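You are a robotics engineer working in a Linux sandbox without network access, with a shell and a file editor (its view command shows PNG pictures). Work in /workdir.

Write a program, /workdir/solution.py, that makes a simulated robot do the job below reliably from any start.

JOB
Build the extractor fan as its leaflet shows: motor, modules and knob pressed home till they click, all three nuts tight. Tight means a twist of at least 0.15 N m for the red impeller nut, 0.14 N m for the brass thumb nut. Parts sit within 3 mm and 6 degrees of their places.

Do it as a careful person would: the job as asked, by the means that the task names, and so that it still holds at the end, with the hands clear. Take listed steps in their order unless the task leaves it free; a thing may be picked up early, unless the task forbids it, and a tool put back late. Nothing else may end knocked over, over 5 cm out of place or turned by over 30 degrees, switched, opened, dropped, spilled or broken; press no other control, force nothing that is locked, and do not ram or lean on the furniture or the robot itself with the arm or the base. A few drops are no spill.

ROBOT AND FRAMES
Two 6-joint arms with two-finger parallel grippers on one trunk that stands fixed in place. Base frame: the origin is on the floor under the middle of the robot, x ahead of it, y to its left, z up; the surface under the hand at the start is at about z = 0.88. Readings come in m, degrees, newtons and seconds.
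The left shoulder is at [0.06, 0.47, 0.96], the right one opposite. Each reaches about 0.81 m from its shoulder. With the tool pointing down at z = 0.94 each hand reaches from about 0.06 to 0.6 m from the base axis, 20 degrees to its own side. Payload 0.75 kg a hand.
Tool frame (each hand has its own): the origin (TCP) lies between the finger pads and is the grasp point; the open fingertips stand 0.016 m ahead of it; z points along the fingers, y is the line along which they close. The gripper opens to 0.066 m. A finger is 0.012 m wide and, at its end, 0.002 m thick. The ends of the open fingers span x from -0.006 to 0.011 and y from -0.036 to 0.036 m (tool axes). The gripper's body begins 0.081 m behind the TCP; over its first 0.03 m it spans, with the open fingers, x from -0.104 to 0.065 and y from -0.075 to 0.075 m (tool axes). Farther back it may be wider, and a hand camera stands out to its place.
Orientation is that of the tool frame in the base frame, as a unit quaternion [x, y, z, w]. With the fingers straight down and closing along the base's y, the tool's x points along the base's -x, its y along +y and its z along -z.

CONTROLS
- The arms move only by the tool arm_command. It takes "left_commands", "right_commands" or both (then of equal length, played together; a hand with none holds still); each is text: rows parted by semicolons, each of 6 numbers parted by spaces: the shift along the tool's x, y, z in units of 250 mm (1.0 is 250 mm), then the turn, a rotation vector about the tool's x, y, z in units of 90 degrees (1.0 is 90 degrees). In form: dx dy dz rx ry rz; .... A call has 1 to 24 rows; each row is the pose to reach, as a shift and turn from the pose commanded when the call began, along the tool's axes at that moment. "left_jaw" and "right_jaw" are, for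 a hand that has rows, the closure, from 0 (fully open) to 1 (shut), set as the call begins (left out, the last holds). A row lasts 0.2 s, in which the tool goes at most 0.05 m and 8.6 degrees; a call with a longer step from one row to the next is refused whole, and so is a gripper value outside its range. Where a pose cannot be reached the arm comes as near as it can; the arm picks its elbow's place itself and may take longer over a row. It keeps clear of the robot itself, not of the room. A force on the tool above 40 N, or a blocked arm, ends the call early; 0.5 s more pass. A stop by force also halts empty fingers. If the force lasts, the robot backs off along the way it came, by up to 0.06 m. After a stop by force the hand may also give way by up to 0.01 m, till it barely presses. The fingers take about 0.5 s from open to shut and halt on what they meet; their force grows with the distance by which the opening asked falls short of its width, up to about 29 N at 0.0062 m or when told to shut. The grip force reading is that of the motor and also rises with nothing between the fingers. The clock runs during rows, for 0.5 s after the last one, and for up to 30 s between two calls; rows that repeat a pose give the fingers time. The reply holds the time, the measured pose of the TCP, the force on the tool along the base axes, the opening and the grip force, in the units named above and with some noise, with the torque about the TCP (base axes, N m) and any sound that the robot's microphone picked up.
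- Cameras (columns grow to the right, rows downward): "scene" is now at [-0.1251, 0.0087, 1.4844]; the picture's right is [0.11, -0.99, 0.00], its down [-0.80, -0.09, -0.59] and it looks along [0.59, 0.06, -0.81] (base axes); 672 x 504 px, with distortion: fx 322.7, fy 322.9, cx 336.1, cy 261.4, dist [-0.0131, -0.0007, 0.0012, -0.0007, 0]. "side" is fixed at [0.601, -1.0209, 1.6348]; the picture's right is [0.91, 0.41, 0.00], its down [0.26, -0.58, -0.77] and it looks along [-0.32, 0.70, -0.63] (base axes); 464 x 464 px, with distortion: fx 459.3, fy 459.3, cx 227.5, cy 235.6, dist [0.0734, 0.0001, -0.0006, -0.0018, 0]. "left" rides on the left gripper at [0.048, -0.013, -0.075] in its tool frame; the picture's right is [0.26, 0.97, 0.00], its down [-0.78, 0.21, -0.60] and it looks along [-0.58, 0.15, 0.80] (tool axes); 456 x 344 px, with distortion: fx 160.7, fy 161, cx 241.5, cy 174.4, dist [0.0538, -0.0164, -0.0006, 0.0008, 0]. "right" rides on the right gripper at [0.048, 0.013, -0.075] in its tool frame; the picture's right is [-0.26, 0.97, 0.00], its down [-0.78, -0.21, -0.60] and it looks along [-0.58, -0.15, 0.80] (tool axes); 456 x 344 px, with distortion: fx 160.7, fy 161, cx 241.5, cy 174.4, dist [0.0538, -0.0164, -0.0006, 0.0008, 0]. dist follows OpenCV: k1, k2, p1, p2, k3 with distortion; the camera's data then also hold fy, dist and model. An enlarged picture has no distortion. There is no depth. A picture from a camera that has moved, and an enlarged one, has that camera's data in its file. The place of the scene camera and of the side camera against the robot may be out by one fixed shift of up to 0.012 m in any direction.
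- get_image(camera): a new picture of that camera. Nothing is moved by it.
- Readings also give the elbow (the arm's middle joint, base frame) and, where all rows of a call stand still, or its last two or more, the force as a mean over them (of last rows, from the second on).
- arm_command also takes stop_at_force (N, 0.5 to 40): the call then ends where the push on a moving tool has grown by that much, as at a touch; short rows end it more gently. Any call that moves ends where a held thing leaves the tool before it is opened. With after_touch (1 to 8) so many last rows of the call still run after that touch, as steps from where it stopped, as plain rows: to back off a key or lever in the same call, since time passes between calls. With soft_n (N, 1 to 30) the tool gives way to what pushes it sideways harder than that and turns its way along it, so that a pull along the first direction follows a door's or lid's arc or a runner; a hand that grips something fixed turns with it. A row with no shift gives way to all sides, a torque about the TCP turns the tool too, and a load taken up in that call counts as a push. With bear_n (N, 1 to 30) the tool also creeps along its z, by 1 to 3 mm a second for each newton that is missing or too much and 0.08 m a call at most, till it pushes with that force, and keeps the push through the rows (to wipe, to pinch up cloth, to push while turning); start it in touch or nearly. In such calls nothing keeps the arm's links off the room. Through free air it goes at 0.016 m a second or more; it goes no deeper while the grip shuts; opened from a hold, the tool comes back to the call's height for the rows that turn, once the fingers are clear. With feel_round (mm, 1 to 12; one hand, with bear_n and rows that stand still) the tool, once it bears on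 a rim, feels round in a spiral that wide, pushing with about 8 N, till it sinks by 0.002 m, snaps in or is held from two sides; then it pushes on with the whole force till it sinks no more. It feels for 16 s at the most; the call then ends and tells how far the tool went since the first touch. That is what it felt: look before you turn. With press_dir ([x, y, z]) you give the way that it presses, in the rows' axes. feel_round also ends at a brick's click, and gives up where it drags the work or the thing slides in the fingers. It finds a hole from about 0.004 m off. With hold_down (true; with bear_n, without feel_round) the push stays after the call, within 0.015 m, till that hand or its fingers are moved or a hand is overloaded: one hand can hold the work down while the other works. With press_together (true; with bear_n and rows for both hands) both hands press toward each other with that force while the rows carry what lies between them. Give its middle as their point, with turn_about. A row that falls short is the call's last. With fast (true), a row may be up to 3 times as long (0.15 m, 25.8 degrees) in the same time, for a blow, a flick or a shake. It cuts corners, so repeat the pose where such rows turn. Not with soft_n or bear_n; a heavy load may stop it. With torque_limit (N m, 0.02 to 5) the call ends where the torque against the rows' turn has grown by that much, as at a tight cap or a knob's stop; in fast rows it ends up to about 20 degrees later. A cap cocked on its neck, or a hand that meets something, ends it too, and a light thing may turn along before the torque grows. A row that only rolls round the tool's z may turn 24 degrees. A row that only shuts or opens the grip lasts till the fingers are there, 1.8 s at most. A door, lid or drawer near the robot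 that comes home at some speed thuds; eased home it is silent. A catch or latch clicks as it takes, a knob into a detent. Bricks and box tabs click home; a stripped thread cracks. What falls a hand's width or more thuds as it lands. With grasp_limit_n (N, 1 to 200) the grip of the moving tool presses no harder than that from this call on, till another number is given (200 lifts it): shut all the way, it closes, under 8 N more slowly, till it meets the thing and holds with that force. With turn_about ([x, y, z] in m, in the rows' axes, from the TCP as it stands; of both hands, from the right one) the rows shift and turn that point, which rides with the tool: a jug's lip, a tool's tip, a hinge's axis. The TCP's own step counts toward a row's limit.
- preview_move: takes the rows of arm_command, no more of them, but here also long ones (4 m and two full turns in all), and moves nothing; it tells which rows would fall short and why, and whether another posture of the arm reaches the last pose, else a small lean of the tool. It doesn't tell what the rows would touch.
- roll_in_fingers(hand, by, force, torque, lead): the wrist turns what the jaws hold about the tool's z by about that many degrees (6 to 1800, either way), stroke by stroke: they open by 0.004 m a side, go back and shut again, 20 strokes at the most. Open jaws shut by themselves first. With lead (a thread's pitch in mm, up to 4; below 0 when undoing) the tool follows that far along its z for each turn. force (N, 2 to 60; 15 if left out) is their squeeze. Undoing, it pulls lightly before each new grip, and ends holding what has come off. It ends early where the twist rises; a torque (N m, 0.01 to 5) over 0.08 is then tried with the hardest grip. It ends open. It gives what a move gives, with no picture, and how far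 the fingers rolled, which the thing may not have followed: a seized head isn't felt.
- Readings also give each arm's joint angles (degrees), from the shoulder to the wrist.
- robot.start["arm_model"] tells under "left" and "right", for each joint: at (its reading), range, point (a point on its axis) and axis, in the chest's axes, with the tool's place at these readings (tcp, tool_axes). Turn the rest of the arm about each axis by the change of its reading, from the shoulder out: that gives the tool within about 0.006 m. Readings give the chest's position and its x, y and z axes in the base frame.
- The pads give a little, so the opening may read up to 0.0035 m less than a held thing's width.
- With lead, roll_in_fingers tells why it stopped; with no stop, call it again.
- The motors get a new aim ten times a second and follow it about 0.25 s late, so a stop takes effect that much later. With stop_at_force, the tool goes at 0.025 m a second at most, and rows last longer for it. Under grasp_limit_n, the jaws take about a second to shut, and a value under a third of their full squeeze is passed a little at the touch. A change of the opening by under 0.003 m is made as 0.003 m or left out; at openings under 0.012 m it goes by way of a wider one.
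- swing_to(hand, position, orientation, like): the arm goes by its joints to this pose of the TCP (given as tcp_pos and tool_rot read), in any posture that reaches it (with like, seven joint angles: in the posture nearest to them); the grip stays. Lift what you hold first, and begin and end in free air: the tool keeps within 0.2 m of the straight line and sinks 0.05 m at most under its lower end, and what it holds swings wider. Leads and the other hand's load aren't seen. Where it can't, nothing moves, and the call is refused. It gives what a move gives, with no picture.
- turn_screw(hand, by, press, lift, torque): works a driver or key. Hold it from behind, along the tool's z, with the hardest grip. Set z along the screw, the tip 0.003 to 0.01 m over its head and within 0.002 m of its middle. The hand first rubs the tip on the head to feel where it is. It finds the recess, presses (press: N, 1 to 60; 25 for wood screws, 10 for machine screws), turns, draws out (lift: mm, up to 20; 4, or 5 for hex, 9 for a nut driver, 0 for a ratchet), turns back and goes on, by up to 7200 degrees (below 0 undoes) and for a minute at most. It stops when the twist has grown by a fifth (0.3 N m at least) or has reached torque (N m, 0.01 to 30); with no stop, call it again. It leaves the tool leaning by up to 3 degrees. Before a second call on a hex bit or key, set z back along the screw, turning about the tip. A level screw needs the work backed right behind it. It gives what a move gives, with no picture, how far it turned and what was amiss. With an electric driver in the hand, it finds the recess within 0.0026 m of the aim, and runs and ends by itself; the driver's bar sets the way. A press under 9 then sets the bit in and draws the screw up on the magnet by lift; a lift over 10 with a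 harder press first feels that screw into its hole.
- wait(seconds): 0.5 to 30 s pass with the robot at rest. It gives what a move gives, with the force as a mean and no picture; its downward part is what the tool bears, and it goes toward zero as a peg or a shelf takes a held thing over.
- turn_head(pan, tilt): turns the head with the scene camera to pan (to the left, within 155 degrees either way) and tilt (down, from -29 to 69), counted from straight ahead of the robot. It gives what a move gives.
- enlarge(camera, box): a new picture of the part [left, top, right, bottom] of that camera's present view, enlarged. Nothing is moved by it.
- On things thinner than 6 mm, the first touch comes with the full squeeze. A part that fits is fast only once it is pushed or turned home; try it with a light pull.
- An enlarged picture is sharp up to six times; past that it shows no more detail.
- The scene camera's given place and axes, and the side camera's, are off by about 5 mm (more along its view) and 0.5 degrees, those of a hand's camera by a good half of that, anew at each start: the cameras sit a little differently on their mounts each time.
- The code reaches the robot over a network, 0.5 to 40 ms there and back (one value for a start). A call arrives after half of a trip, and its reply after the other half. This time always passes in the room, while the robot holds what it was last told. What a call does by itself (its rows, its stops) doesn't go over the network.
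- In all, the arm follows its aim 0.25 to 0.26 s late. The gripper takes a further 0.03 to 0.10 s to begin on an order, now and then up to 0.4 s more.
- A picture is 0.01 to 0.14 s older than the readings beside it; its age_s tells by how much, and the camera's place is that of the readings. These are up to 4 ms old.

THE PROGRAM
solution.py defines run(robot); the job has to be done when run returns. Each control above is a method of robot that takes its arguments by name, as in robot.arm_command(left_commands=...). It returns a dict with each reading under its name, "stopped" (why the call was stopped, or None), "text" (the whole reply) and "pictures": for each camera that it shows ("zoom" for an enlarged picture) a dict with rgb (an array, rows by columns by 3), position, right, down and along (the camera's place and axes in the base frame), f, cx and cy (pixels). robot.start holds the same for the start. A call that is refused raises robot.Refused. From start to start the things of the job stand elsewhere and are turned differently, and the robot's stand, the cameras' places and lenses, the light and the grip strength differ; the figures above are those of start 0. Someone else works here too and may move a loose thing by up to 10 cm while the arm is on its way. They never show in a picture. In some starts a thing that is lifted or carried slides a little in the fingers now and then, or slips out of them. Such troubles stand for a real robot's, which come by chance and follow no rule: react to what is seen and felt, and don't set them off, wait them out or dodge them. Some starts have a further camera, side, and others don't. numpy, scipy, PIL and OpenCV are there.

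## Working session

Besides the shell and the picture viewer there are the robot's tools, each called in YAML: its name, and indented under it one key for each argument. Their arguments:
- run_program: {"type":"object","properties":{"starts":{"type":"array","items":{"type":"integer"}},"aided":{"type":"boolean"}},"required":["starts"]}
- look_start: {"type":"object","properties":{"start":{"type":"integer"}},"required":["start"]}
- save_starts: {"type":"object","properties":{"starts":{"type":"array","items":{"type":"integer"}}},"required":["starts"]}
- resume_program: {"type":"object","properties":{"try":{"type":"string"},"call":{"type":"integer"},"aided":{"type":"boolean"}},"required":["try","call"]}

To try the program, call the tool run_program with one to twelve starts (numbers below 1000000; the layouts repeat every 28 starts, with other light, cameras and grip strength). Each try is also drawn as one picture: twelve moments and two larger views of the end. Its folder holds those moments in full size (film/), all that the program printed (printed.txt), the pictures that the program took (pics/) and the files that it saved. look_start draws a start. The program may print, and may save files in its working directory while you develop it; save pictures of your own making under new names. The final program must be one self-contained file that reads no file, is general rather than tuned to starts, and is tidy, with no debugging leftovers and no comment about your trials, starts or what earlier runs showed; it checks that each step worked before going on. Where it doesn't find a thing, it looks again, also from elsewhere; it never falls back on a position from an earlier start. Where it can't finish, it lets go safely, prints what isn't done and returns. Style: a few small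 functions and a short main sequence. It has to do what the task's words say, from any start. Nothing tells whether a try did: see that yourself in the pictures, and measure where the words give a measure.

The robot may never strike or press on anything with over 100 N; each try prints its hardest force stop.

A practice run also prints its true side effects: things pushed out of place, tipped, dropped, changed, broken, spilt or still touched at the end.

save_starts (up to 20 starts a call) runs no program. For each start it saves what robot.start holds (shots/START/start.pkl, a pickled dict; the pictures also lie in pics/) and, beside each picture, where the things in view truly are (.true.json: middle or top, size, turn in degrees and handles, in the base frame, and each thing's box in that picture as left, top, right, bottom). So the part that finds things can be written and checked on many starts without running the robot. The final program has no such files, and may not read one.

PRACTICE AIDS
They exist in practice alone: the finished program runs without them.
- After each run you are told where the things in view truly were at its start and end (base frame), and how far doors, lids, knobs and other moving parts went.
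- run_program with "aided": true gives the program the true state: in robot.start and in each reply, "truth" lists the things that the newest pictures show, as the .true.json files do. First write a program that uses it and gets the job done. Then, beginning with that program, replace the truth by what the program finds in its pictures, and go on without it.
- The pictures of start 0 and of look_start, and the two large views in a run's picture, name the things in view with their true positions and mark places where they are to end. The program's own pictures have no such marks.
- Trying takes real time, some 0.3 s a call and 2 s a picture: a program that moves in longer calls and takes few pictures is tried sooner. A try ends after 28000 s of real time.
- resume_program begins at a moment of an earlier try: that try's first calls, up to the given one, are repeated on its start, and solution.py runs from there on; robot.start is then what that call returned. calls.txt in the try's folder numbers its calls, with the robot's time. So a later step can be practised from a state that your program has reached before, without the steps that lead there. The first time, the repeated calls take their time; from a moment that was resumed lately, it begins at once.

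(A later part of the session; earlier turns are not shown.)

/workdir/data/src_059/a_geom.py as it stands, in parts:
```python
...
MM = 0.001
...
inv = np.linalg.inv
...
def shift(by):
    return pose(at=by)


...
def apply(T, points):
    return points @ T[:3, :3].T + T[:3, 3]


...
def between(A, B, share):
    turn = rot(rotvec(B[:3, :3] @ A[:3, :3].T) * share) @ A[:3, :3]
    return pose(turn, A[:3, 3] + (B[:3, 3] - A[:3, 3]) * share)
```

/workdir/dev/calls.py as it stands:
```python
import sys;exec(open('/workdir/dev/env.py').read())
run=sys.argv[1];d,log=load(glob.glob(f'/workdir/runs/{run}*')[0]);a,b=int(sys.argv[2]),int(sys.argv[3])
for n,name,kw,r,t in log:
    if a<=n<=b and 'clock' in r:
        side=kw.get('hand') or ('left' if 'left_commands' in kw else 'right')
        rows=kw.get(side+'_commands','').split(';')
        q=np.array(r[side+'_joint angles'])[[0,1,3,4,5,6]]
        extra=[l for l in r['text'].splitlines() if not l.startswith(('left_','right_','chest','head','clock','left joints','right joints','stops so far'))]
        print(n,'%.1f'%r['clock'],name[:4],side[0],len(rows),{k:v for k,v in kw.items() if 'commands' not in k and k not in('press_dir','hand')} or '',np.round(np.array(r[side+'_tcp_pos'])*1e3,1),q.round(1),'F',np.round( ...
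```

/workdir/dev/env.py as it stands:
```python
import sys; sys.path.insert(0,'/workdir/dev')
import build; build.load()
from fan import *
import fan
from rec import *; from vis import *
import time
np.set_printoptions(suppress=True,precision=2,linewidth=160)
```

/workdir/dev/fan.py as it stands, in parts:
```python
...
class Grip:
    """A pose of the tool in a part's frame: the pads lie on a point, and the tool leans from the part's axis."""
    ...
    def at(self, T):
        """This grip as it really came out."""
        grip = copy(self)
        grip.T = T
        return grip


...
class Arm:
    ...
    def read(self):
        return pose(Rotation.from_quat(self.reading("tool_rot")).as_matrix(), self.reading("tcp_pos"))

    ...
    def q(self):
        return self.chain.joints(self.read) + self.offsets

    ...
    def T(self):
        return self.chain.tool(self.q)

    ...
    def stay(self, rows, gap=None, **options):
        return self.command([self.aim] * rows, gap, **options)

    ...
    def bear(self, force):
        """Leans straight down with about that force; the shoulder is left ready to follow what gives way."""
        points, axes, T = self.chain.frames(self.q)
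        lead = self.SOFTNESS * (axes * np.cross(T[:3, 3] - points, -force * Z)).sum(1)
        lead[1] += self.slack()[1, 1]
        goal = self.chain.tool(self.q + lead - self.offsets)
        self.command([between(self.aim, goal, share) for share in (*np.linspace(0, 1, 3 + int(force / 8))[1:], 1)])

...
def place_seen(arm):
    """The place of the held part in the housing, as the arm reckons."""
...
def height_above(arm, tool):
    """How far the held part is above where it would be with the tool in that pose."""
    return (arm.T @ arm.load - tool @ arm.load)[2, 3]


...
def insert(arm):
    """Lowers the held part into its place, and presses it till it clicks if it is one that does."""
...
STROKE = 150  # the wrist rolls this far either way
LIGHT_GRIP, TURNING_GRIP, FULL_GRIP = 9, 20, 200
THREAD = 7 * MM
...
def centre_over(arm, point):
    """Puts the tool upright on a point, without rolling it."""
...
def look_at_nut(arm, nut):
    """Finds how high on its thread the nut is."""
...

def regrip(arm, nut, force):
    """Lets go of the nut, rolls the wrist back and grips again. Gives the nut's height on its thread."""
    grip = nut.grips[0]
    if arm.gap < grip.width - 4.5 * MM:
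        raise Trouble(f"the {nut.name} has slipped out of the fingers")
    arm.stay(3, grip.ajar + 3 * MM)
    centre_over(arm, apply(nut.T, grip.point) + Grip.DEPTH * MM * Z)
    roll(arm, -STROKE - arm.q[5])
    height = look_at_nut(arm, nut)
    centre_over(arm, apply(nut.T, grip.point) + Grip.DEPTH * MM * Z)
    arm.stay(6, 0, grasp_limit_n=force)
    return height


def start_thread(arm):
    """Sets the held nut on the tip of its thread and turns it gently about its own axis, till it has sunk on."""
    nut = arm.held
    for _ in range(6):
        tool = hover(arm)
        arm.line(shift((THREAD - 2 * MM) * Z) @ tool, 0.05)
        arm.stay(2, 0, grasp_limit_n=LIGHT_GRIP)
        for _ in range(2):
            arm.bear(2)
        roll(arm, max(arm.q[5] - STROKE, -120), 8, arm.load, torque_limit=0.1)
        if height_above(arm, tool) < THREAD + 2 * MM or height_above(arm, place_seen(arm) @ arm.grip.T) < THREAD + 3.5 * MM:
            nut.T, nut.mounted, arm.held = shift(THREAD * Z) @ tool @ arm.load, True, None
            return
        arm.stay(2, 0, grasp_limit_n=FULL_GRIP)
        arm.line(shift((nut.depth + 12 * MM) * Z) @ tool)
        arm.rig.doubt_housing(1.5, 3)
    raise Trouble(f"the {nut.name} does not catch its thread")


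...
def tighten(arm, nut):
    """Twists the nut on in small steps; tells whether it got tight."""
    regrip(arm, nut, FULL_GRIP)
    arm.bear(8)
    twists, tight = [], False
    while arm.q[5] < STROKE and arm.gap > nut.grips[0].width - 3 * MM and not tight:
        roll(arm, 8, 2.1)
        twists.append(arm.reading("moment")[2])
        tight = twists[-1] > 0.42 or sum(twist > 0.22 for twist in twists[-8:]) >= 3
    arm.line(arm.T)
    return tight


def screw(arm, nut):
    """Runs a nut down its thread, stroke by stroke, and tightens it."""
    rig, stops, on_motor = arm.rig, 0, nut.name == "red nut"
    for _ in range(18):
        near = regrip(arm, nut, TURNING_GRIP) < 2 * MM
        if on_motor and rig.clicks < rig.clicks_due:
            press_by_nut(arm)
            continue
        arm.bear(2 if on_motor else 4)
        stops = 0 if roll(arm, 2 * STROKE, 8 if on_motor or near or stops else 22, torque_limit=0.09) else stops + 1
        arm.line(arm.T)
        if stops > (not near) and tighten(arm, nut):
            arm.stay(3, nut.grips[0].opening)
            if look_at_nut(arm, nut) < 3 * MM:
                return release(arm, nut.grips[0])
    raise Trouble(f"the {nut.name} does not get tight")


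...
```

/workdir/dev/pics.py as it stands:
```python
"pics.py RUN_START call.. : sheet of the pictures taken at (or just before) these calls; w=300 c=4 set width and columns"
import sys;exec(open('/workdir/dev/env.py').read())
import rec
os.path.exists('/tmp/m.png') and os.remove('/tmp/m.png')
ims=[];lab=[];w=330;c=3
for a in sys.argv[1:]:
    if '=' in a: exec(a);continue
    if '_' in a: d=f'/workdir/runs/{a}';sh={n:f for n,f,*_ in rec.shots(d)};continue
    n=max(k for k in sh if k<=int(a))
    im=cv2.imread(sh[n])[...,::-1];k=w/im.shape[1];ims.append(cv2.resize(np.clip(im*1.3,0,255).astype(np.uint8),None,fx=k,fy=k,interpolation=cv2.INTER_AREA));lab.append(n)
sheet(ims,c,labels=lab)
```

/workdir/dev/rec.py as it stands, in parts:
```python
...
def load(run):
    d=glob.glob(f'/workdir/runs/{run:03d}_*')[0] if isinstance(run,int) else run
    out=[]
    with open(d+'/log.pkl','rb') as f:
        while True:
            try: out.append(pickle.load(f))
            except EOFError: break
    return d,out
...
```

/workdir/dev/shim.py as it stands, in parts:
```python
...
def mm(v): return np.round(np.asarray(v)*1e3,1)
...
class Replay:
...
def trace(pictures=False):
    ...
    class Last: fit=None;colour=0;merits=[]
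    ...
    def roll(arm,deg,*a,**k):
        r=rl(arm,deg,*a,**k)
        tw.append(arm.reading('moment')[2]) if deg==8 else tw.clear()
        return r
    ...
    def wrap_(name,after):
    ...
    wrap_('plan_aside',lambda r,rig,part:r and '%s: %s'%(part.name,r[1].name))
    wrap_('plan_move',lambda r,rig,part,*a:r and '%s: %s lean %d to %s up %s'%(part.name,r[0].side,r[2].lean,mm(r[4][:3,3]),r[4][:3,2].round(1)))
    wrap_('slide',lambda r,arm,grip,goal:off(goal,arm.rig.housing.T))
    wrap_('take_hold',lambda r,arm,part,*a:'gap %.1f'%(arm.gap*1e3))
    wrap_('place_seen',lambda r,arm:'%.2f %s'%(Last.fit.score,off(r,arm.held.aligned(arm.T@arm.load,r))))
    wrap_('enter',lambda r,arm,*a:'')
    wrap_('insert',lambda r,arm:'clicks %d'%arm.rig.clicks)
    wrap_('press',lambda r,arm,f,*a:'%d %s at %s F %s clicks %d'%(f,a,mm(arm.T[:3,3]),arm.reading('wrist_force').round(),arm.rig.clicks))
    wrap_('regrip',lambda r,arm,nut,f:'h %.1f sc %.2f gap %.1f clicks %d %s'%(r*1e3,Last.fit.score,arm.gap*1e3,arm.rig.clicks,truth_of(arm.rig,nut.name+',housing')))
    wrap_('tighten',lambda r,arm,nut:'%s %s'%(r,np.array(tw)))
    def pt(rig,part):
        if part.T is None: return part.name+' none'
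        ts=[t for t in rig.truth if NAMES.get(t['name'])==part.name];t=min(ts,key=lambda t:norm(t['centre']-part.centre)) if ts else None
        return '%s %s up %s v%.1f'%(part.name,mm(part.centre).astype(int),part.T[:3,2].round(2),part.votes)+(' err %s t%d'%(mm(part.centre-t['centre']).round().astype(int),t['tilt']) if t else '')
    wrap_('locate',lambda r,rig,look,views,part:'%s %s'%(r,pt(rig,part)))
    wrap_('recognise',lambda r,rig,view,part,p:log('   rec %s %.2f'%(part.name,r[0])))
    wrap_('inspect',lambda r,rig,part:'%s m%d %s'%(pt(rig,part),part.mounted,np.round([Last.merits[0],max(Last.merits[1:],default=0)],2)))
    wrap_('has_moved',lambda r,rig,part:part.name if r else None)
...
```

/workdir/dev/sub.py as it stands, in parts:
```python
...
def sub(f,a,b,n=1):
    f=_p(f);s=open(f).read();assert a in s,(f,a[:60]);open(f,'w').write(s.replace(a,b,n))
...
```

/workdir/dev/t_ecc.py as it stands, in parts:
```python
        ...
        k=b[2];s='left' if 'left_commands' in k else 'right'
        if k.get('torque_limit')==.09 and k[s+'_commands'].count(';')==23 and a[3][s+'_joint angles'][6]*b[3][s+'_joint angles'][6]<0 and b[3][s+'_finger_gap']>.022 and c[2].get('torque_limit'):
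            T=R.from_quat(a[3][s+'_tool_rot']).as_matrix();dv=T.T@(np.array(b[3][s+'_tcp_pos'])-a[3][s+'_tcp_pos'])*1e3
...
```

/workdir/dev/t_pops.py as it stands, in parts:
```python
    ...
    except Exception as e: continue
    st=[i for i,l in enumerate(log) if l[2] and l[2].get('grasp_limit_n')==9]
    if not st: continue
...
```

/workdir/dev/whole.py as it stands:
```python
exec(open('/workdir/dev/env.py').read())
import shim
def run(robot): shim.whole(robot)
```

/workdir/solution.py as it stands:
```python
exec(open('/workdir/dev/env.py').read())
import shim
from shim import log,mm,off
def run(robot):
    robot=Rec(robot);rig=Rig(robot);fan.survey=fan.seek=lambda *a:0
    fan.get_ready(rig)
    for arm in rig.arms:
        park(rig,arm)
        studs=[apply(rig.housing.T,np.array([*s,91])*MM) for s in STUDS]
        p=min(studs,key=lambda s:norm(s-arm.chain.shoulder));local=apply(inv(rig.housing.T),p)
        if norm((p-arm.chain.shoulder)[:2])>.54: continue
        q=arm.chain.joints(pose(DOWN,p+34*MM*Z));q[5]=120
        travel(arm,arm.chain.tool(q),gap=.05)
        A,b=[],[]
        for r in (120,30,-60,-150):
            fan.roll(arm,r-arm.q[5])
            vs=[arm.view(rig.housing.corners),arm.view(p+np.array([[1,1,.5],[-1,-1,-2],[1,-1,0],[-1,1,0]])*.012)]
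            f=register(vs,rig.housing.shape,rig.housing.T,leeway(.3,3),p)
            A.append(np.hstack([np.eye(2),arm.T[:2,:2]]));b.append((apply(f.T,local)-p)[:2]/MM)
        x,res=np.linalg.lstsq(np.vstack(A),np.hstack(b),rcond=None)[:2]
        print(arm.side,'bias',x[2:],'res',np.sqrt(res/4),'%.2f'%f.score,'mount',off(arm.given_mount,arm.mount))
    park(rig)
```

```bash
cd /workdir && cp data/solution_060.py solution.py; for a in "141 800 810" "147 704 714" "147 838 848" "163 612 620" "163 721 730" "163 870 878" "164 694 703"; do set -- $a; echo == $a; grep -E "regrip h" runs/061_start$1/log.txt | awk -v a=$3 '{n=substr($1,2)+0; if(n<=a && n>a-35) printf "%s h%s; ",$1,$5}'; echo; python dev/calls.py 061_start$1 $2 $3 | grep -v "get_\|enla" | sed "s/arm_ //; s/'grasp_limit_n'/G/; s/, '[a-z]*_jaw': 1.0//; s/'torque_limit'/TL/; s/  */ /g; s/'[a-z]*_jaw': 0.[0-9]*/open/" | cut -c1-175 | tail -7; done
```

```text
== 141 800 810
#783 h2.5; #792 h1.7; #805 h1.1; 
804 1089.7 r 2 [ 287.8 -100.2 989.3] [ 57.3 16.1 82. 2.3 82.8 -147.8] F [1. 2. 3.] M [ 0.08 -0.16 0.02] g31.4 
805 1091.8 r 6 {G: 20} [ 287.5 -100.9 988.5] [ 57.3 16.1 82.2 2.2 82.8 -147.7] F [-4. -6. -1.] M [ 0.36 -0.38 0.03] g20.6 
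806 1092.9 r 3 [ 287.5 -100.9 988.5] [ 57.3 16.1 82.2 2.2 82.7 -147.7] F [ 1. 1. 12.] M [-0.4 0.36 0.01] g20.6 
807 1100.2 r 24 {TL: 0.09} [ 287. -100.8 987.8] [57.4 16.3 82.2 2.2 82.9 41.3] F [-3. -5. 6.] M [0.03 0.05 0.05] g20.6 
808 1104.8 r 14 {TL: 0.09} [284. -95.5 987.3] [ 58. 16.3 82.2 2.6 82.1 139.9] F [-3. -3. -2.] M [-0.07 -0.08 -0.03] g17.4 ['stopped in row 14 (right hand): the torque grew by 
809 1105.7 r 2 [284. -95.5 987.3] [ 58. 16.3 82.2 2.6 82.1 139.7] F [ 0. 1. -1.] M [ 0.21 -0.21 -0.05] g17.4 
810 1107.0 l 3 {open} [ 156.4 384.4 1172.1] [ 39.9 -44.5 103.9 1.2 109.6 -0.7] F [ 1. 2. -2.] M [-0.1 0.02 -0.08] g52.6 
== 147 704 714
#681 h3.7; #692 h3.0; #700 h1.8; #709 h1.2; 
706 954.2 r 14 [ 413.7 -107.6 990. ] [ 47.4 29.3 61.4 -4.3 87.1 -147.3] F [-0. -2. 1.] M [ 0.22 -0.03 0. ] g31.7 
709 956.6 r 6 {G: 20} [ 413.3 -107.2 990. ] [ 47.5 29.3 61.4 -4.4 87.1 -148.2] F [6. 5. 5.] M [0.06 0.27 0.02] g20.5 
710 957.7 r 3 [ 413.2 -107.1 989.9] [ 47.5 29.3 61.4 -4.3 87.1 -148.2] F [-6. -9. 6.] M [-0.11 0.4 -0.03] g20.5 
711 965.9 r 24 {TL: 0.09} [ 413.5 -107. 989. ] [47.5 29.5 61.3 -4.4 87.2 40.9] F [-8. -9. 3.] M [ 0.36 -0.14 0.08] g20.5 
712 970.4 r 14 {TL: 0.09} [ 414.3 -104.5 988.4] [ 47.6 29.6 61.1 -4.2 86.6 151.1] F [7. 7. 8.] M [-0.24 0.35 0.1 ] g15.9 
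713 971.3 r 2 [ 414.4 -104.6 988.4] [ 47.6 29.6 61.1 -4.3 86.6 151.5] F [-0. 2. 2.] M [0.04 0. 0.02] g15.9 
714 972.9 l 3 {open} [ 159.6 399.1 1172.9] [ 38.8 -43.5 103. -2.3 112.8 0.4] F [ 3. -5. 8.] M [-0.17 -0.32 0.08] g66.0 
== 147 838 848
#818 h3.5; #826 h2.8; #834 h1.9; #843 h1.3; 
840 1154.9 r 14 [ 232.3 -116.2 990.4] [ 65.8 6.4 95.5 -3.6 76. -147.6] F [2. 2. 4.] M [-0.34 0.12 -0.04] g31.7 
843 1157.4 r 6 {G: 20} [ 232.5 -116.1 990.4] [ 65.8 6.4 95.5 -3.7 76. -148.4] F [2. 2. 4.] M [-0.22 0.23 0.01] g20.5 
844 1158.5 r 3 [ 232.5 -116.1 990.3] [ 65.8 6.4 95.5 -3.7 76. -148.4] F [0. 0. 9.] M [-0.36 0.25 0. ] g20.5 
845 1165.5 r 24 {TL: 0.09} [ 232.7 -115.8 989.4] [65.8 6.6 95.4 -3.6 76. 40.7] F [-0. -1. 7.] M [-0.04 0.08 0.06] g20.5 
846 1169.7 r 14 {TL: 0.09} [ 229.2 -112.4 988.7] [ 66.2 6.8 95.3 -3.2 75.8 150.7] F [-3. -1. 3.] M [-0.05 0.16 0.09] g15.6 
847 1170.6 r 2 [ 229.2 -112.4 988.6] [ 66.2 6.8 95.3 -3.2 75.8 150.8] F [-2. -5. 0.] M [ 0.38 -0.16 0.05] g15.6 
848 1171.7 l 3 {open} [ 159.6 399.2 1172.8] [ 38.8 -43.5 103. -2.3 112.8 0.3] F [-1. -2. 2.] M [ 0.07 -0.01 0.03] g66.0 
== 163 612 620

614 829.2 r 16 {TL: 0.1} [ 430. -215.9 990.4] [ 32. 20. 76.3 5.5 86.2 122.5] F [4. 1. 9.] M [-0.27 0.22 0.06] g21.0 
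615 830.5 r 3 {open} [ 429.8 -214.1 989. ] [ 32.2 20.2 76.3 5.6 85.9 122.6] F [-3. -2. 2.] M [-0.21 0.25 0.06] g32.0 
616 831.9 r 4 [ 427.2 -214.9 1000.1] [ 32.2 19.1 75.7 5.7 87.1 122.8] F [ 2. 1. -6.] M [ 0.19 -0.15 0. ] g32.0 
617 833.0 r 3 [ 427.2 -214.5 1000.3] [ 32.3 19.1 75.7 5.7 87.1 122.8] F [-0. 0. 4.] M [-0.26 0.22 0.03] g32.0 
618 833.9 r 2 [ 427.2 -214.9 996.1] [ 32.3 19.7 75.7 5.7 87.2 122.8] F [-12. -7. -5.] M [ 0.17 -0.25 -0.07] g32.0 
619 834.9 r 2 [ 427.3 -215.4 996.2] [ 32.3 19.7 75.7 5.6 87.4 122.8] F [-7. -4. -3.] M [0.05 0.08 0. ] g32.0 
620 838.0 r 13 [ 428.7 -216.2 996.4] [ 32.1 19.7 75.6 5.4 87.1 -151.1] F [-4. -3. 0.] M [-0.02 0. -0.03] g32.0 
== 163 721 730
#705 h2.6; #715 h1.7; #725 h1.1; 
724 993.3 r 2 [ 431.8 -214.2 990.5] [ 32.1 20.4 75.6 5.6 86.3 -150.9] F [5. 2. 5.] M [-0.07 0.33 0.11] g31.5 
725 995.8 r 6 {G: 20} [ 431.6 -213.9 990.6] [ 32.1 20.4 75.6 5.7 86.3 -150.9] F [4. 3. 4.] M [-0.17 0.06 -0.01] g20.5 
726 997.0 r 3 [ 431.8 -213.8 990.5] [ 32.1 20.4 75.6 5.6 86.2 -150.9] F [ 2. 0. 11.] M [-0.21 0.29 0.03] g20.5 
727 1005.5 r 24 {TL: 0.09} [ 431.5 -213.6 989.9] [32.1 20.6 75.4 5.8 86.6 38.2] F [-6. -4. 6.] M [-0.06 0.05 0.07] g20.5 
728 1009.8 r 14 {TL: 0.09} [ 432.9 -210. 989.2] [ 32.3 20.8 75.2 5.8 85.9 149.1] F [2. 2. 6.] M [-0.03 -0.04 0.01] g16.3 
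729 1011.3 r 2 [ 433.1 -209.7 989.2] [ 32.4 20.8 75.2 5.8 85.8 149.3] F [1. 1. 2.] M [ 0.12 -0.06 -0.02] g15.0 
730 1012.4 l 3 {open} [ 154.1 392.7 1170.2] [ 40.7 -44.5 104.1 -0.9 111.6 2.9] F [ 4. -1. -2.] M [-0.17 -0.1 -0.07] g59.0 
== 163 870 878
#853 h3.2; #861 h2.7; #874 h1.6; 
872 1204.6 r 3 [334.4 -68.9 991.2] [ 53.4 28.1 63.2 5.5 91.1 -150.7] F [1. 0. 5.] M [-0.23 0.25 0.02] g31.5 
873 1205.7 r 3 [333.8 -69.8 991. ] [ 53.4 27.9 63.6 5.4 90.9 -150.6] F [12. 15. 2.] M [0.04 0.03 0.05] g31.5 
874 1207.8 r 6 {G: 20} [333.6 -70.1 991.3] [ 53.4 27.6 64. 5.4 90.6 -150.6] F [ 0. 1. -1.] M [ 0.32 -0.34 -0.03] g20.5 
875 1209.0 r 3 [333.5 -70.1 991.3] [ 53.4 27.6 64. 5.4 90.6 -150.6] F [ -7. -10. 4.] M [-0.1 -0.01 0. ] g20.5 
876 1215.1 r 24 {TL: 0.09} [333.4 -69.9 989.1] [53.4 28. 63.8 5.5 90.8 38.4] F [-2. -3. 5.] M [-0.02 -0.05 0.02] g20.5 
877 1220.8 r 14 {TL: 0.09} [330.9 -66.4 987. ] [ 53.7 28.3 63.7 5.9 90.5 148.5] F [ -8. -11. -6.] M [ 0.21 -0.28 -0.01] g0.0 ['stopped in row 14 (right hand): the held thing l
878 1221.7 r 2 [330.9 -66.4 986.8] [ 53.7 28.2 63.9 5.9 90.3 148.5] F [10. 14. 11.] M [-0.32 0.1 0.07] g0.0 
== 164 694 703

695 951.8 r 5 [ 378.4 -333.9 925.9] [ 22.3 1.2 115.1 1.7 60.4 21.2] F [0. 1. 6.] M [-0.1 0.43 -0.02] g38.3 
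697 953.3 r 4 [ 377.2 -335.9 911.2] [ 22.3 2.5 116.6 1.3 58.1 21.4] F [1. 0. 6.] M [-0.08 0.48 -0.04] g38.3 
698 955.0 r 5 {G: 200} [ 377.4 -336.1 911. ] [ 22.3 2.5 116.7 1.2 58. 21.4] F [2. 1. 9.] M [-0.19 0.52 -0.04] g20.8 
699 956.3 r 4 [ 376.8 -336.1 925.5] [ 22.3 1.3 115.1 1.1 61. 21.6] F [ 1. 0. -9.] M [ 0.28 -0.35 0. ] g20.8 
700 957.2 r 2 [ 376.8 -336.6 944.6] [ 22.3 -0.2 113. 1.1 64.7 21.6] F [ 1. -0. -9.] M [ 0.27 -0.36 0.01] g20.8 
702 959.6 r 8 [ 475.4 -224.2 1023.9] [30.1 24. 63.4 1.2 90.7 -4.9] F [-18. -11. -8.] M [ 0.25 -0.36 -0.03] g20.8 
```

```bash
cd /workdir && awk '/^#59[5-9]/{p=1} /^#65[0-9]/{p=0} p' runs/061_start163/log.txt | cut -c1-150 | head -40; python dev/calls.py 061_start163 603 614 | grep -v "get_\|enla" | cut -c1-170; python dev/pics.py w=330 c=4 061_start163 604 607 608 622 
```

```text
#595 806 look_at r brass nut 0.74 c0.57 n=145 at [ 356.1 -444.6  896.2] up [-0.01 -0.    1.  ]
   settle [ 1.1  1.  -1. ] in 1
#597 807 look_at r brass nut 0.74 c0.49 n=143 at [ 356.  -444.7  896.1] up [-0.01 -0.    1.  ]
   settle [-1.1  0.1 -1.7] in 1
#599 810 take_hold gap 20.8
#602 813 look_in_hand 0.79 n=94 gap 20.8 [1.1 0.1 2.1] mm [-0.1 -0.4  0. ] deg
#604 815 look_in_hand 0.78 n=94 gap 20.8 [1.1 0.1 2. ] mm [-0.1 -0.3  0. ] deg
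   housing right 0.67 n=381 [-0.6  0.6 -0.1] mm [0. 0. 0.] deg
#605 815 place_seen 0.67 [ 2.   1.2 32.1] mm [-0.1 -0.5  0. ] deg
   settle [0.4 0.2 0.4] in 1
#607 817 look_in_hand 0.78 n=94 gap 20.8 [1.1 0.1 1.9] mm [-0.  -0.3  0. ] deg
   housing right 0.69 n=295 [-0.3  0.1 -0.2] mm [-0.  0. -0.] deg
#608 817 place_seen 0.69 [-0.   0.5 24.4] mm [ 0.  -0.2 -0. ] deg
   settle [ 0.1  0.3 -0.2] in 1
#614 829 height_above [ 2.1 -1.7  2.5]
   housing right 0.57 n=538 [-1.   0.5  0.1] mm [-0.  -0.   1.4] deg
#622 838 TROUBLE regrip the brass nut is not on its thread 0.17
PRINT the brass nut is not on its thread; trying again
   housing None 0.57 n=1262 [ 0.1  1.  -0.7] mm [ 0.   0.  -0.3] deg
#629 850 look_from_above right at [ 438 -206  981] q [ 35.   6.  84.  -0.  75. -30.]
   housing right 0.73 n=403 [-1.1  0.4 -0.1] mm [ 0.   0.1 -0.1] deg
   rec brass nut 0.50
#631 850 inspect brass nut [ 438 -210  980] up [-0.01 -0.63  0.78] v0.0 m0 [0.24 0.5 ]
#631 850 plan brass nut: right lean 0 h 8 q [ 19.  11.  98.  41.  63. -88.] stop False
#631 850 plan brass nut: right lean 0 h 8 q [ 19.  11.  98.  41.  63. -88.] stop False
#633 853 look_at r brass nut 0.64 c0.51 n=140 at [ 438.  -212.6  982.2] up [ 0.02 -0.64  0.77]
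   settle [ 1.2 -1.  -0.8] in 1
#635 854 look_at r brass nut 0.67 c0.55 n=139 at [ 437.6 -212.4  982.4] up [ 0.02 -0.64  0.77]
   settle [ 0.1 -0.5  0.9] in 1
#637 858 take_hold gap 20.5
#640 860 look_in_hand 0.79 n=88 gap 20.5 [-0.9  0.1 -1. ] mm [-0.1  0.3  0. ] deg
#641 860 look_in_hand 0.79 n=88 gap 20.5 [-0.9  0.1 -1. ] mm [-0.2  0.3  0. ] deg
   housing right 0.72 n=587 [ 0.4 -0.1  0.2] mm [-0.3  0.3 -0.3] deg
#642 860 place_seen 0.72 [-0.1 -2.1 42.6] mm [ 0.3 39.2 -0. ] deg
   settle [-0.9  0.4 -2.4] in 3
#646 876 look_in_hand 0.81 n=88 gap 20.5 [-0.8  0.1 -1.3] mm [-0.2  0.5  0. ] deg
   housing right 0.70 n=287 [-0.5 -0.3 -0.3] mm [-0.   0.   0.1] deg
#647 876 place_seen 0.70 [ 0.2 -1.  21.2] mm [-0.5  0.1  0. ] deg
   settle [ 0.1  0.6 -0.1] in 1
603 815.2 arm_ r 9  [ 428.3 -217.8 1020. ] [32.  19.5 71.3  5.4 92.3  2.8] F [-14.  -9.  -6.] M [ 0.14 -0.29 -0.04] g20.8 
606 816.9 arm_ r 4  [ 427.5 -215.8 1012.3] [32.3 19.5 72.8  5.4 90.4  2.8] F [16. 10.  4.] M [-0.17  0.28 -0.01] g20.8 
609 818.4 arm_ r 3  [ 427.1 -215.6 1004.7] [32.3 19.4 74.4  5.4 88.8  2.7] F [16. 10.  4.] M [-0.17  0.24  0.01] g20.8 
610 822.2 arm_ r 16  [ 427.2 -214.6 1000. ] [32.3 18.9 76.   5.7 86.8  2.7] F [ 0.  1. 16.] M [-0.42  0.15  0.03] g20.8 
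611 823.1 arm_ r 2 {'grasp_limit_n': 9, 'right_jaw': 1.0} [ 428.4 -215.2  992.5] [32.1 19.8 76.   5.7 86.6  2.5] F [5. 2. 8.] M [-0.12  0.23  0.03] g21.0 
612 824.2 arm_ r 3  [ 428.5 -215.2  992.4] [32.2 19.8 76.   5.6 86.6  2.5] F [-12.  -8.   0.] M [ 0.18 -0.3  -0.06] g21.0 
613 825.4 arm_ r 3  [ 428.5 -215.2  992.2] [32.2 19.9 76.   5.6 86.6  2.5] F [-8. -6.  4.] M [-0.04  0.    0.02] g21.0 
614 829.2 arm_ r 16 {'torque_limit': 0.1} [ 430.  -215.9  990.4] [ 32.   20.   76.3   5.5  86.2 122.5] F [4. 1. 9.] M [-0.27  0.22  0.06] g21.0 
```

View /tmp/m.png

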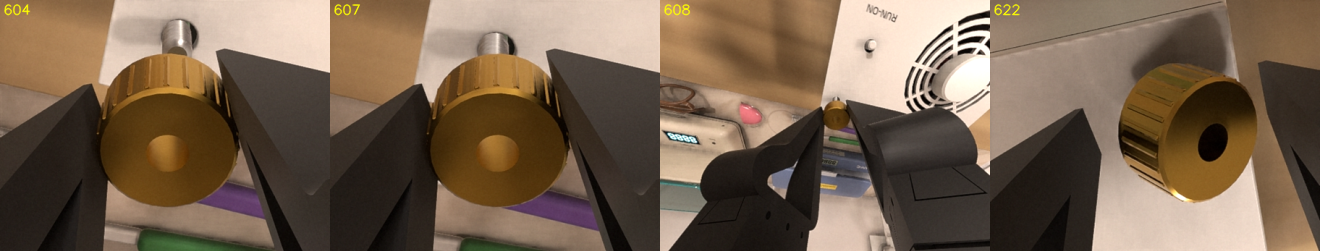

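```bash
cd /workdir && cat > dev/t_thread.py <<'E'
import glob,numpy as np,sys,re
sys.path.insert(0,'/workdir/dev')
import rec
for d in sorted(g for a in sys.argv[1:] for g in glob.glob(f'/workdir/runs/{a}*')):
    _,log=rec.load(d);txt=open(d+'/log.txt').read();out=[]
    L=[l for l in log if l[1]=='arm_command']
    for i,l in enumerate(L):
        if l[2].get('torque_limit')==.1:
            s='left' if 'left_commands' in l[2] else 'right'
            z=[m[3][s+'_tcp_pos'][2]*1e3 for m in L[i-4:i+1]];F=L[i-4][3][s+'_wrist_force'][2]
            h=[float(x) for n in (l[0],l[0]+2) for x in re.findall(r'#%d \d+ height_above \[.*?(-?[\d.]+) *\]'%n,txt)]
            g=re.search(r'#(\d+) \d+ regrip h (\S+)',txt[txt.find('#%d '%(l[0]+2*(('#%d '%l[0]) not in txt))):])
            out.append('F%.0f d%.1f,%.1f h%s>%s'%(F,z[3]-z[0],z[4]-z[3],'/'.join(map(str,h)),g and g[2]))
    print(d[-3:],' | '.join(out))
E
python dev/t_thread.py 059 061
```

```text
114 F6 d-0.4,-1.5 h5.3>7.0 | F9 d-0.2,-1.2 h5.9>6.3 | F7 d-5.2,-2.6 h3.1>6.5
120 F15 d-0.1,-0.3 h7.0>6.8 | F5 d-2.6,-0.8 h6.7>6.3 | F2 d-0.1,-0.3 h6.8>6.7
121 F6 d0.1,-3.0 h4.1>6.7 | F14 d0.0,-0.3 h6.4>6.1 | F9 d-5.1,-0.9 h6.1>6.0
122 F8 d-1.0,-0.5 h5.3>7.0 | F8 d0.0,-0.6 h6.8>6.0 | F4 d-0.1,-0.9 h4.6>6.3
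123 F3 d0.0,-3.1 h3.9>7.3 | F6 d0.0,-3.2 h3.4>6.0 | F8 d-5.6,-0.1 h6.3>6.3
124 F7 d0.1,-0.5 h6.9>7.0 | F2 d0.0,-0.8 h6.4>6.3 | F6 d-3.6,-1.0 h6.1>6.0
125 F3 d0.0,-0.9 h6.3>6.8 | F6 d0.0,-4.7 h2.6>6.1 | F18 d-0.2,-0.8 h6.2>6.4
127 F11 d0.0,-0.9 h6.2>7.5 | F7 d-0.5,-0.6 h5.7>6.1 | F7 d-3.2,-1.3 h5.2>6.3
128 F19 d0.0,-0.3 h6.8>7.1 | F8 d-5.7,-2.0 h3.8>6.5 | F4 d-1.4,-0.4 h6.7>6.4
129 F4 d-2.2,-0.2 h7.4>7.0 | F6 d0.4,-0.3 h6.1>6.1 | F8 d-4.9,-0.9 h5.6>6.4
134 F7 d-0.1,-0.1 h6.7>7.1 | F6 d-0.2,-0.2 h6.4>5.9 | F10 d0.0,-0.4 h6.0>6.7
137 F3 d0.1,-0.6 h7.2>6.6 | F6 d-0.8,-0.9 h5.8>6.0 | F15 d-1.0,-0.4 h5.0>6.3
141 F15 d0.0,-0.3 h7.2>6.7 | F16 d-0.9,-1.0 h4.7>6.6 | F15 d-0.4,-0.3 h6.1>6.1
143 F8 d-0.2,-0.7 h6.9>7.0 | F16 d-0.2,-0.6 h5.7>6.1 | F9 d-5.3,-0.6 h5.8>6.2
144 F5 d0.2,-0.7 h6.4>7.2 | F6 d0.2,-7.8 h-1.3>5.6 | F14 d-1.7,-0.3 h4.4>6.3
145 F12 d0.0,-3.0 h4.1>7.0 | F12 d-1.5,-2.7 h2.7>6.3 | F5 d-0.2,-1.5 h4.9>5.6
147 F4 d-0.4,-0.1 h7.2>7.4 | F6 d-0.1,-1.1 h5.8>6.0 | F19 d-0.3,-0.3 h6.5>6.3
154 F6 d-0.2,-2.1 h5.2>7.0 | F6 d-0.1,-3.3 h3.0>6.8 | F4 d-1.2,-1.4 h4.6>6.7
158 F16 d0.1,-2.7 h4.4>7.4 | F4 d0.0,-0.7 h5.1>5.7 | F8 d-0.1,-0.8 h5.9>6.6
159 F4 d0.2,-0.4 h6.7>6.8 | F5 d-0.8,-0.6 h5.9>6.2 | F9 d-4.3,-0.6 h5.9>6.5
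160 F7 d-0.1,-2.1 h5.5>6.8 | F17 d-0.7,-0.5 h5.3>5.5 | F5 d-1.1,-2.5 h4.3>6.7
161 F12 d0.0,-0.4 h7.3>7.2 | F9 d0.2,-2.5 h4.7>6.1 | F6 d0.1,-0.5 h6.6>6.4
163 F11 d-0.1,-2.9 h4.6>7.3 | F16 d-7.8,-1.8 h2.5>5.9 | F3 d-0.2,-0.7 h5.1>5.9 | F10 d-4.7,-2.5 h4.5>6.8
164 F5 d-1.2,-3.8 h3.0>7.0 | F4 d-0.5,-4.6 h1.1>6.0 | F4 d-5.7,-2.1 h4.1>6.6
```

```bash
cd /workdir && cp -r src data/src_061 && cat dev/sub.py && python - <<'E'
import sys;sys.path.insert(0,'dev')
from sub import *
sub('l_nuts','LIGHT_GRIP, TURNING_GRIP, FULL_GRIP = 9, 20, 200','LIGHT_GRIP, FULL_GRIP = 9, 200')
sub('l_nuts','def regrip(arm, nut, force):','def regrip(arm, nut):')
sub('l_nuts','''    grip = nut.grips[0]
    if arm.gap <''','''    grip, sightings = nut.grips[0], []
    if arm.gap <''')
sub('l_nuts','''    roll(arm, -STROKE - arm.q[5])
    height = look_at_nut(arm, nut)
    centre_over(arm, apply(nut.T, grip.point) + Grip.DEPTH * MM * Z)
    arm.stay(6, 0, grasp_limit_n=force)
''','''    for wrist in (180 - STROKE, -STROKE):  # from opposite sides, so that the camera's error cancels
        roll(arm, wrist - arm.q[5])
        height = look_at_nut(arm, nut)
        sightings.append(nut.T)
    nut.T = between(*sightings, 0.5)
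    centre_over(arm, apply(nut.T, grip.point) + Grip.DEPTH * MM * Z)
    arm.stay(6, 0, grasp_limit_n=FULL_GRIP)
''')
sub('l_nuts','''        if height_above(arm, tool) < THREAD + 2 * MM or height_above(arm, place_seen(arm) @ arm.grip.T) < THREAD + 3.5 * MM:
''','''        slid = max(THREAD - height_above(arm, tool), 0)
        arm.grip = arm.grip.at(shift(-slid * Z) @ arm.grip.T)
        if height_above(arm, place_seen(arm) @ arm.grip.T) < THREAD + 3 * MM:
''')
sub('l_nuts','    regrip(arm, nut, FULL_GRIP)\n','    regrip(arm, nut)\n')
sub('l_nuts','regrip(arm, nut, TURNING_GRIP)','regrip(arm, nut)')
sub('l_nuts','''        arm.bear(2 if on_motor else 4)
        stops = 0 if roll(arm, 2 * STROKE, 8 if on_motor or near or stops else 22, torque_limit=0.09) else stops + 1
''','''        axis = shift(X * (inv(arm.T) @ nut.T)[0, 3])
        arm.bear(2 if on_motor else 4)
        stops = 0 if roll(arm, 2 * STROKE, 8 if near or stops else 22, axis, torque_limit=0.09) else stops + 1
''')
E
grep -n -A6 "^def between" src/a_geom.py; sed -i "s/lambda r,arm,nut,f:'h %.1f sc/lambda r,arm,nut:'x %.1f '%((inv(arm.T)@nut.T)[0,3]*1e3)+'h %.1f sc/" dev/shim.py; python - <<'E'
s=open('/workdir/dev/shim.py').read()
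s=s.replace("    wrap_('tighten'","    wrap_('look_at_nut',lambda r,arm,nut:'q5 %.0f at %s tx %s h %.1f %.2f'%(arm.q[5],mm(nut.T[:2,3]),arm.T[:2,0].round(2),r*1e3,Last.fit.score))\n    wrap_('tighten'")
open('/workdir/dev/shim.py','w').write(s)
E
```

```text
def _p(f): return f if f[0]=='/' else '/workdir/'+f if '.' in f else f'/workdir/src/{f}.py'
def sub(f,a,b,n=1):
    f=_p(f);s=open(f).read();assert a in s,(f,a[:60]);open(f,'w').write(s.replace(a,b,n))
def between(f,a,b,new):
    f=_p(f);s=open(f).read();i=s.index(a);j=s.index(b,i+1) if b else len(s);open(f,'w').write(s[:i]+new+s[j:])
73:def between(A, B, share):
74-    turn = rot(rotvec(B[:3, :3] @ A[:3, :3].T) * share) @ A[:3, :3]
75-    return pose(turn, A[:3, 3] + (B[:3, 3] - A[:3, 3]) * share)
76-
77-
```

```bash
cd /workdir && python - <<'E'
import sys;sys.path.insert(0,'dev')
from sub import *
sub('l_nuts','8 if near or stops else 22, axis,','8, axis,')
E
cp dev/whole.py solution.py; python -c "exec(open('dev/env.py').read())"
```

```text
(no output)
```

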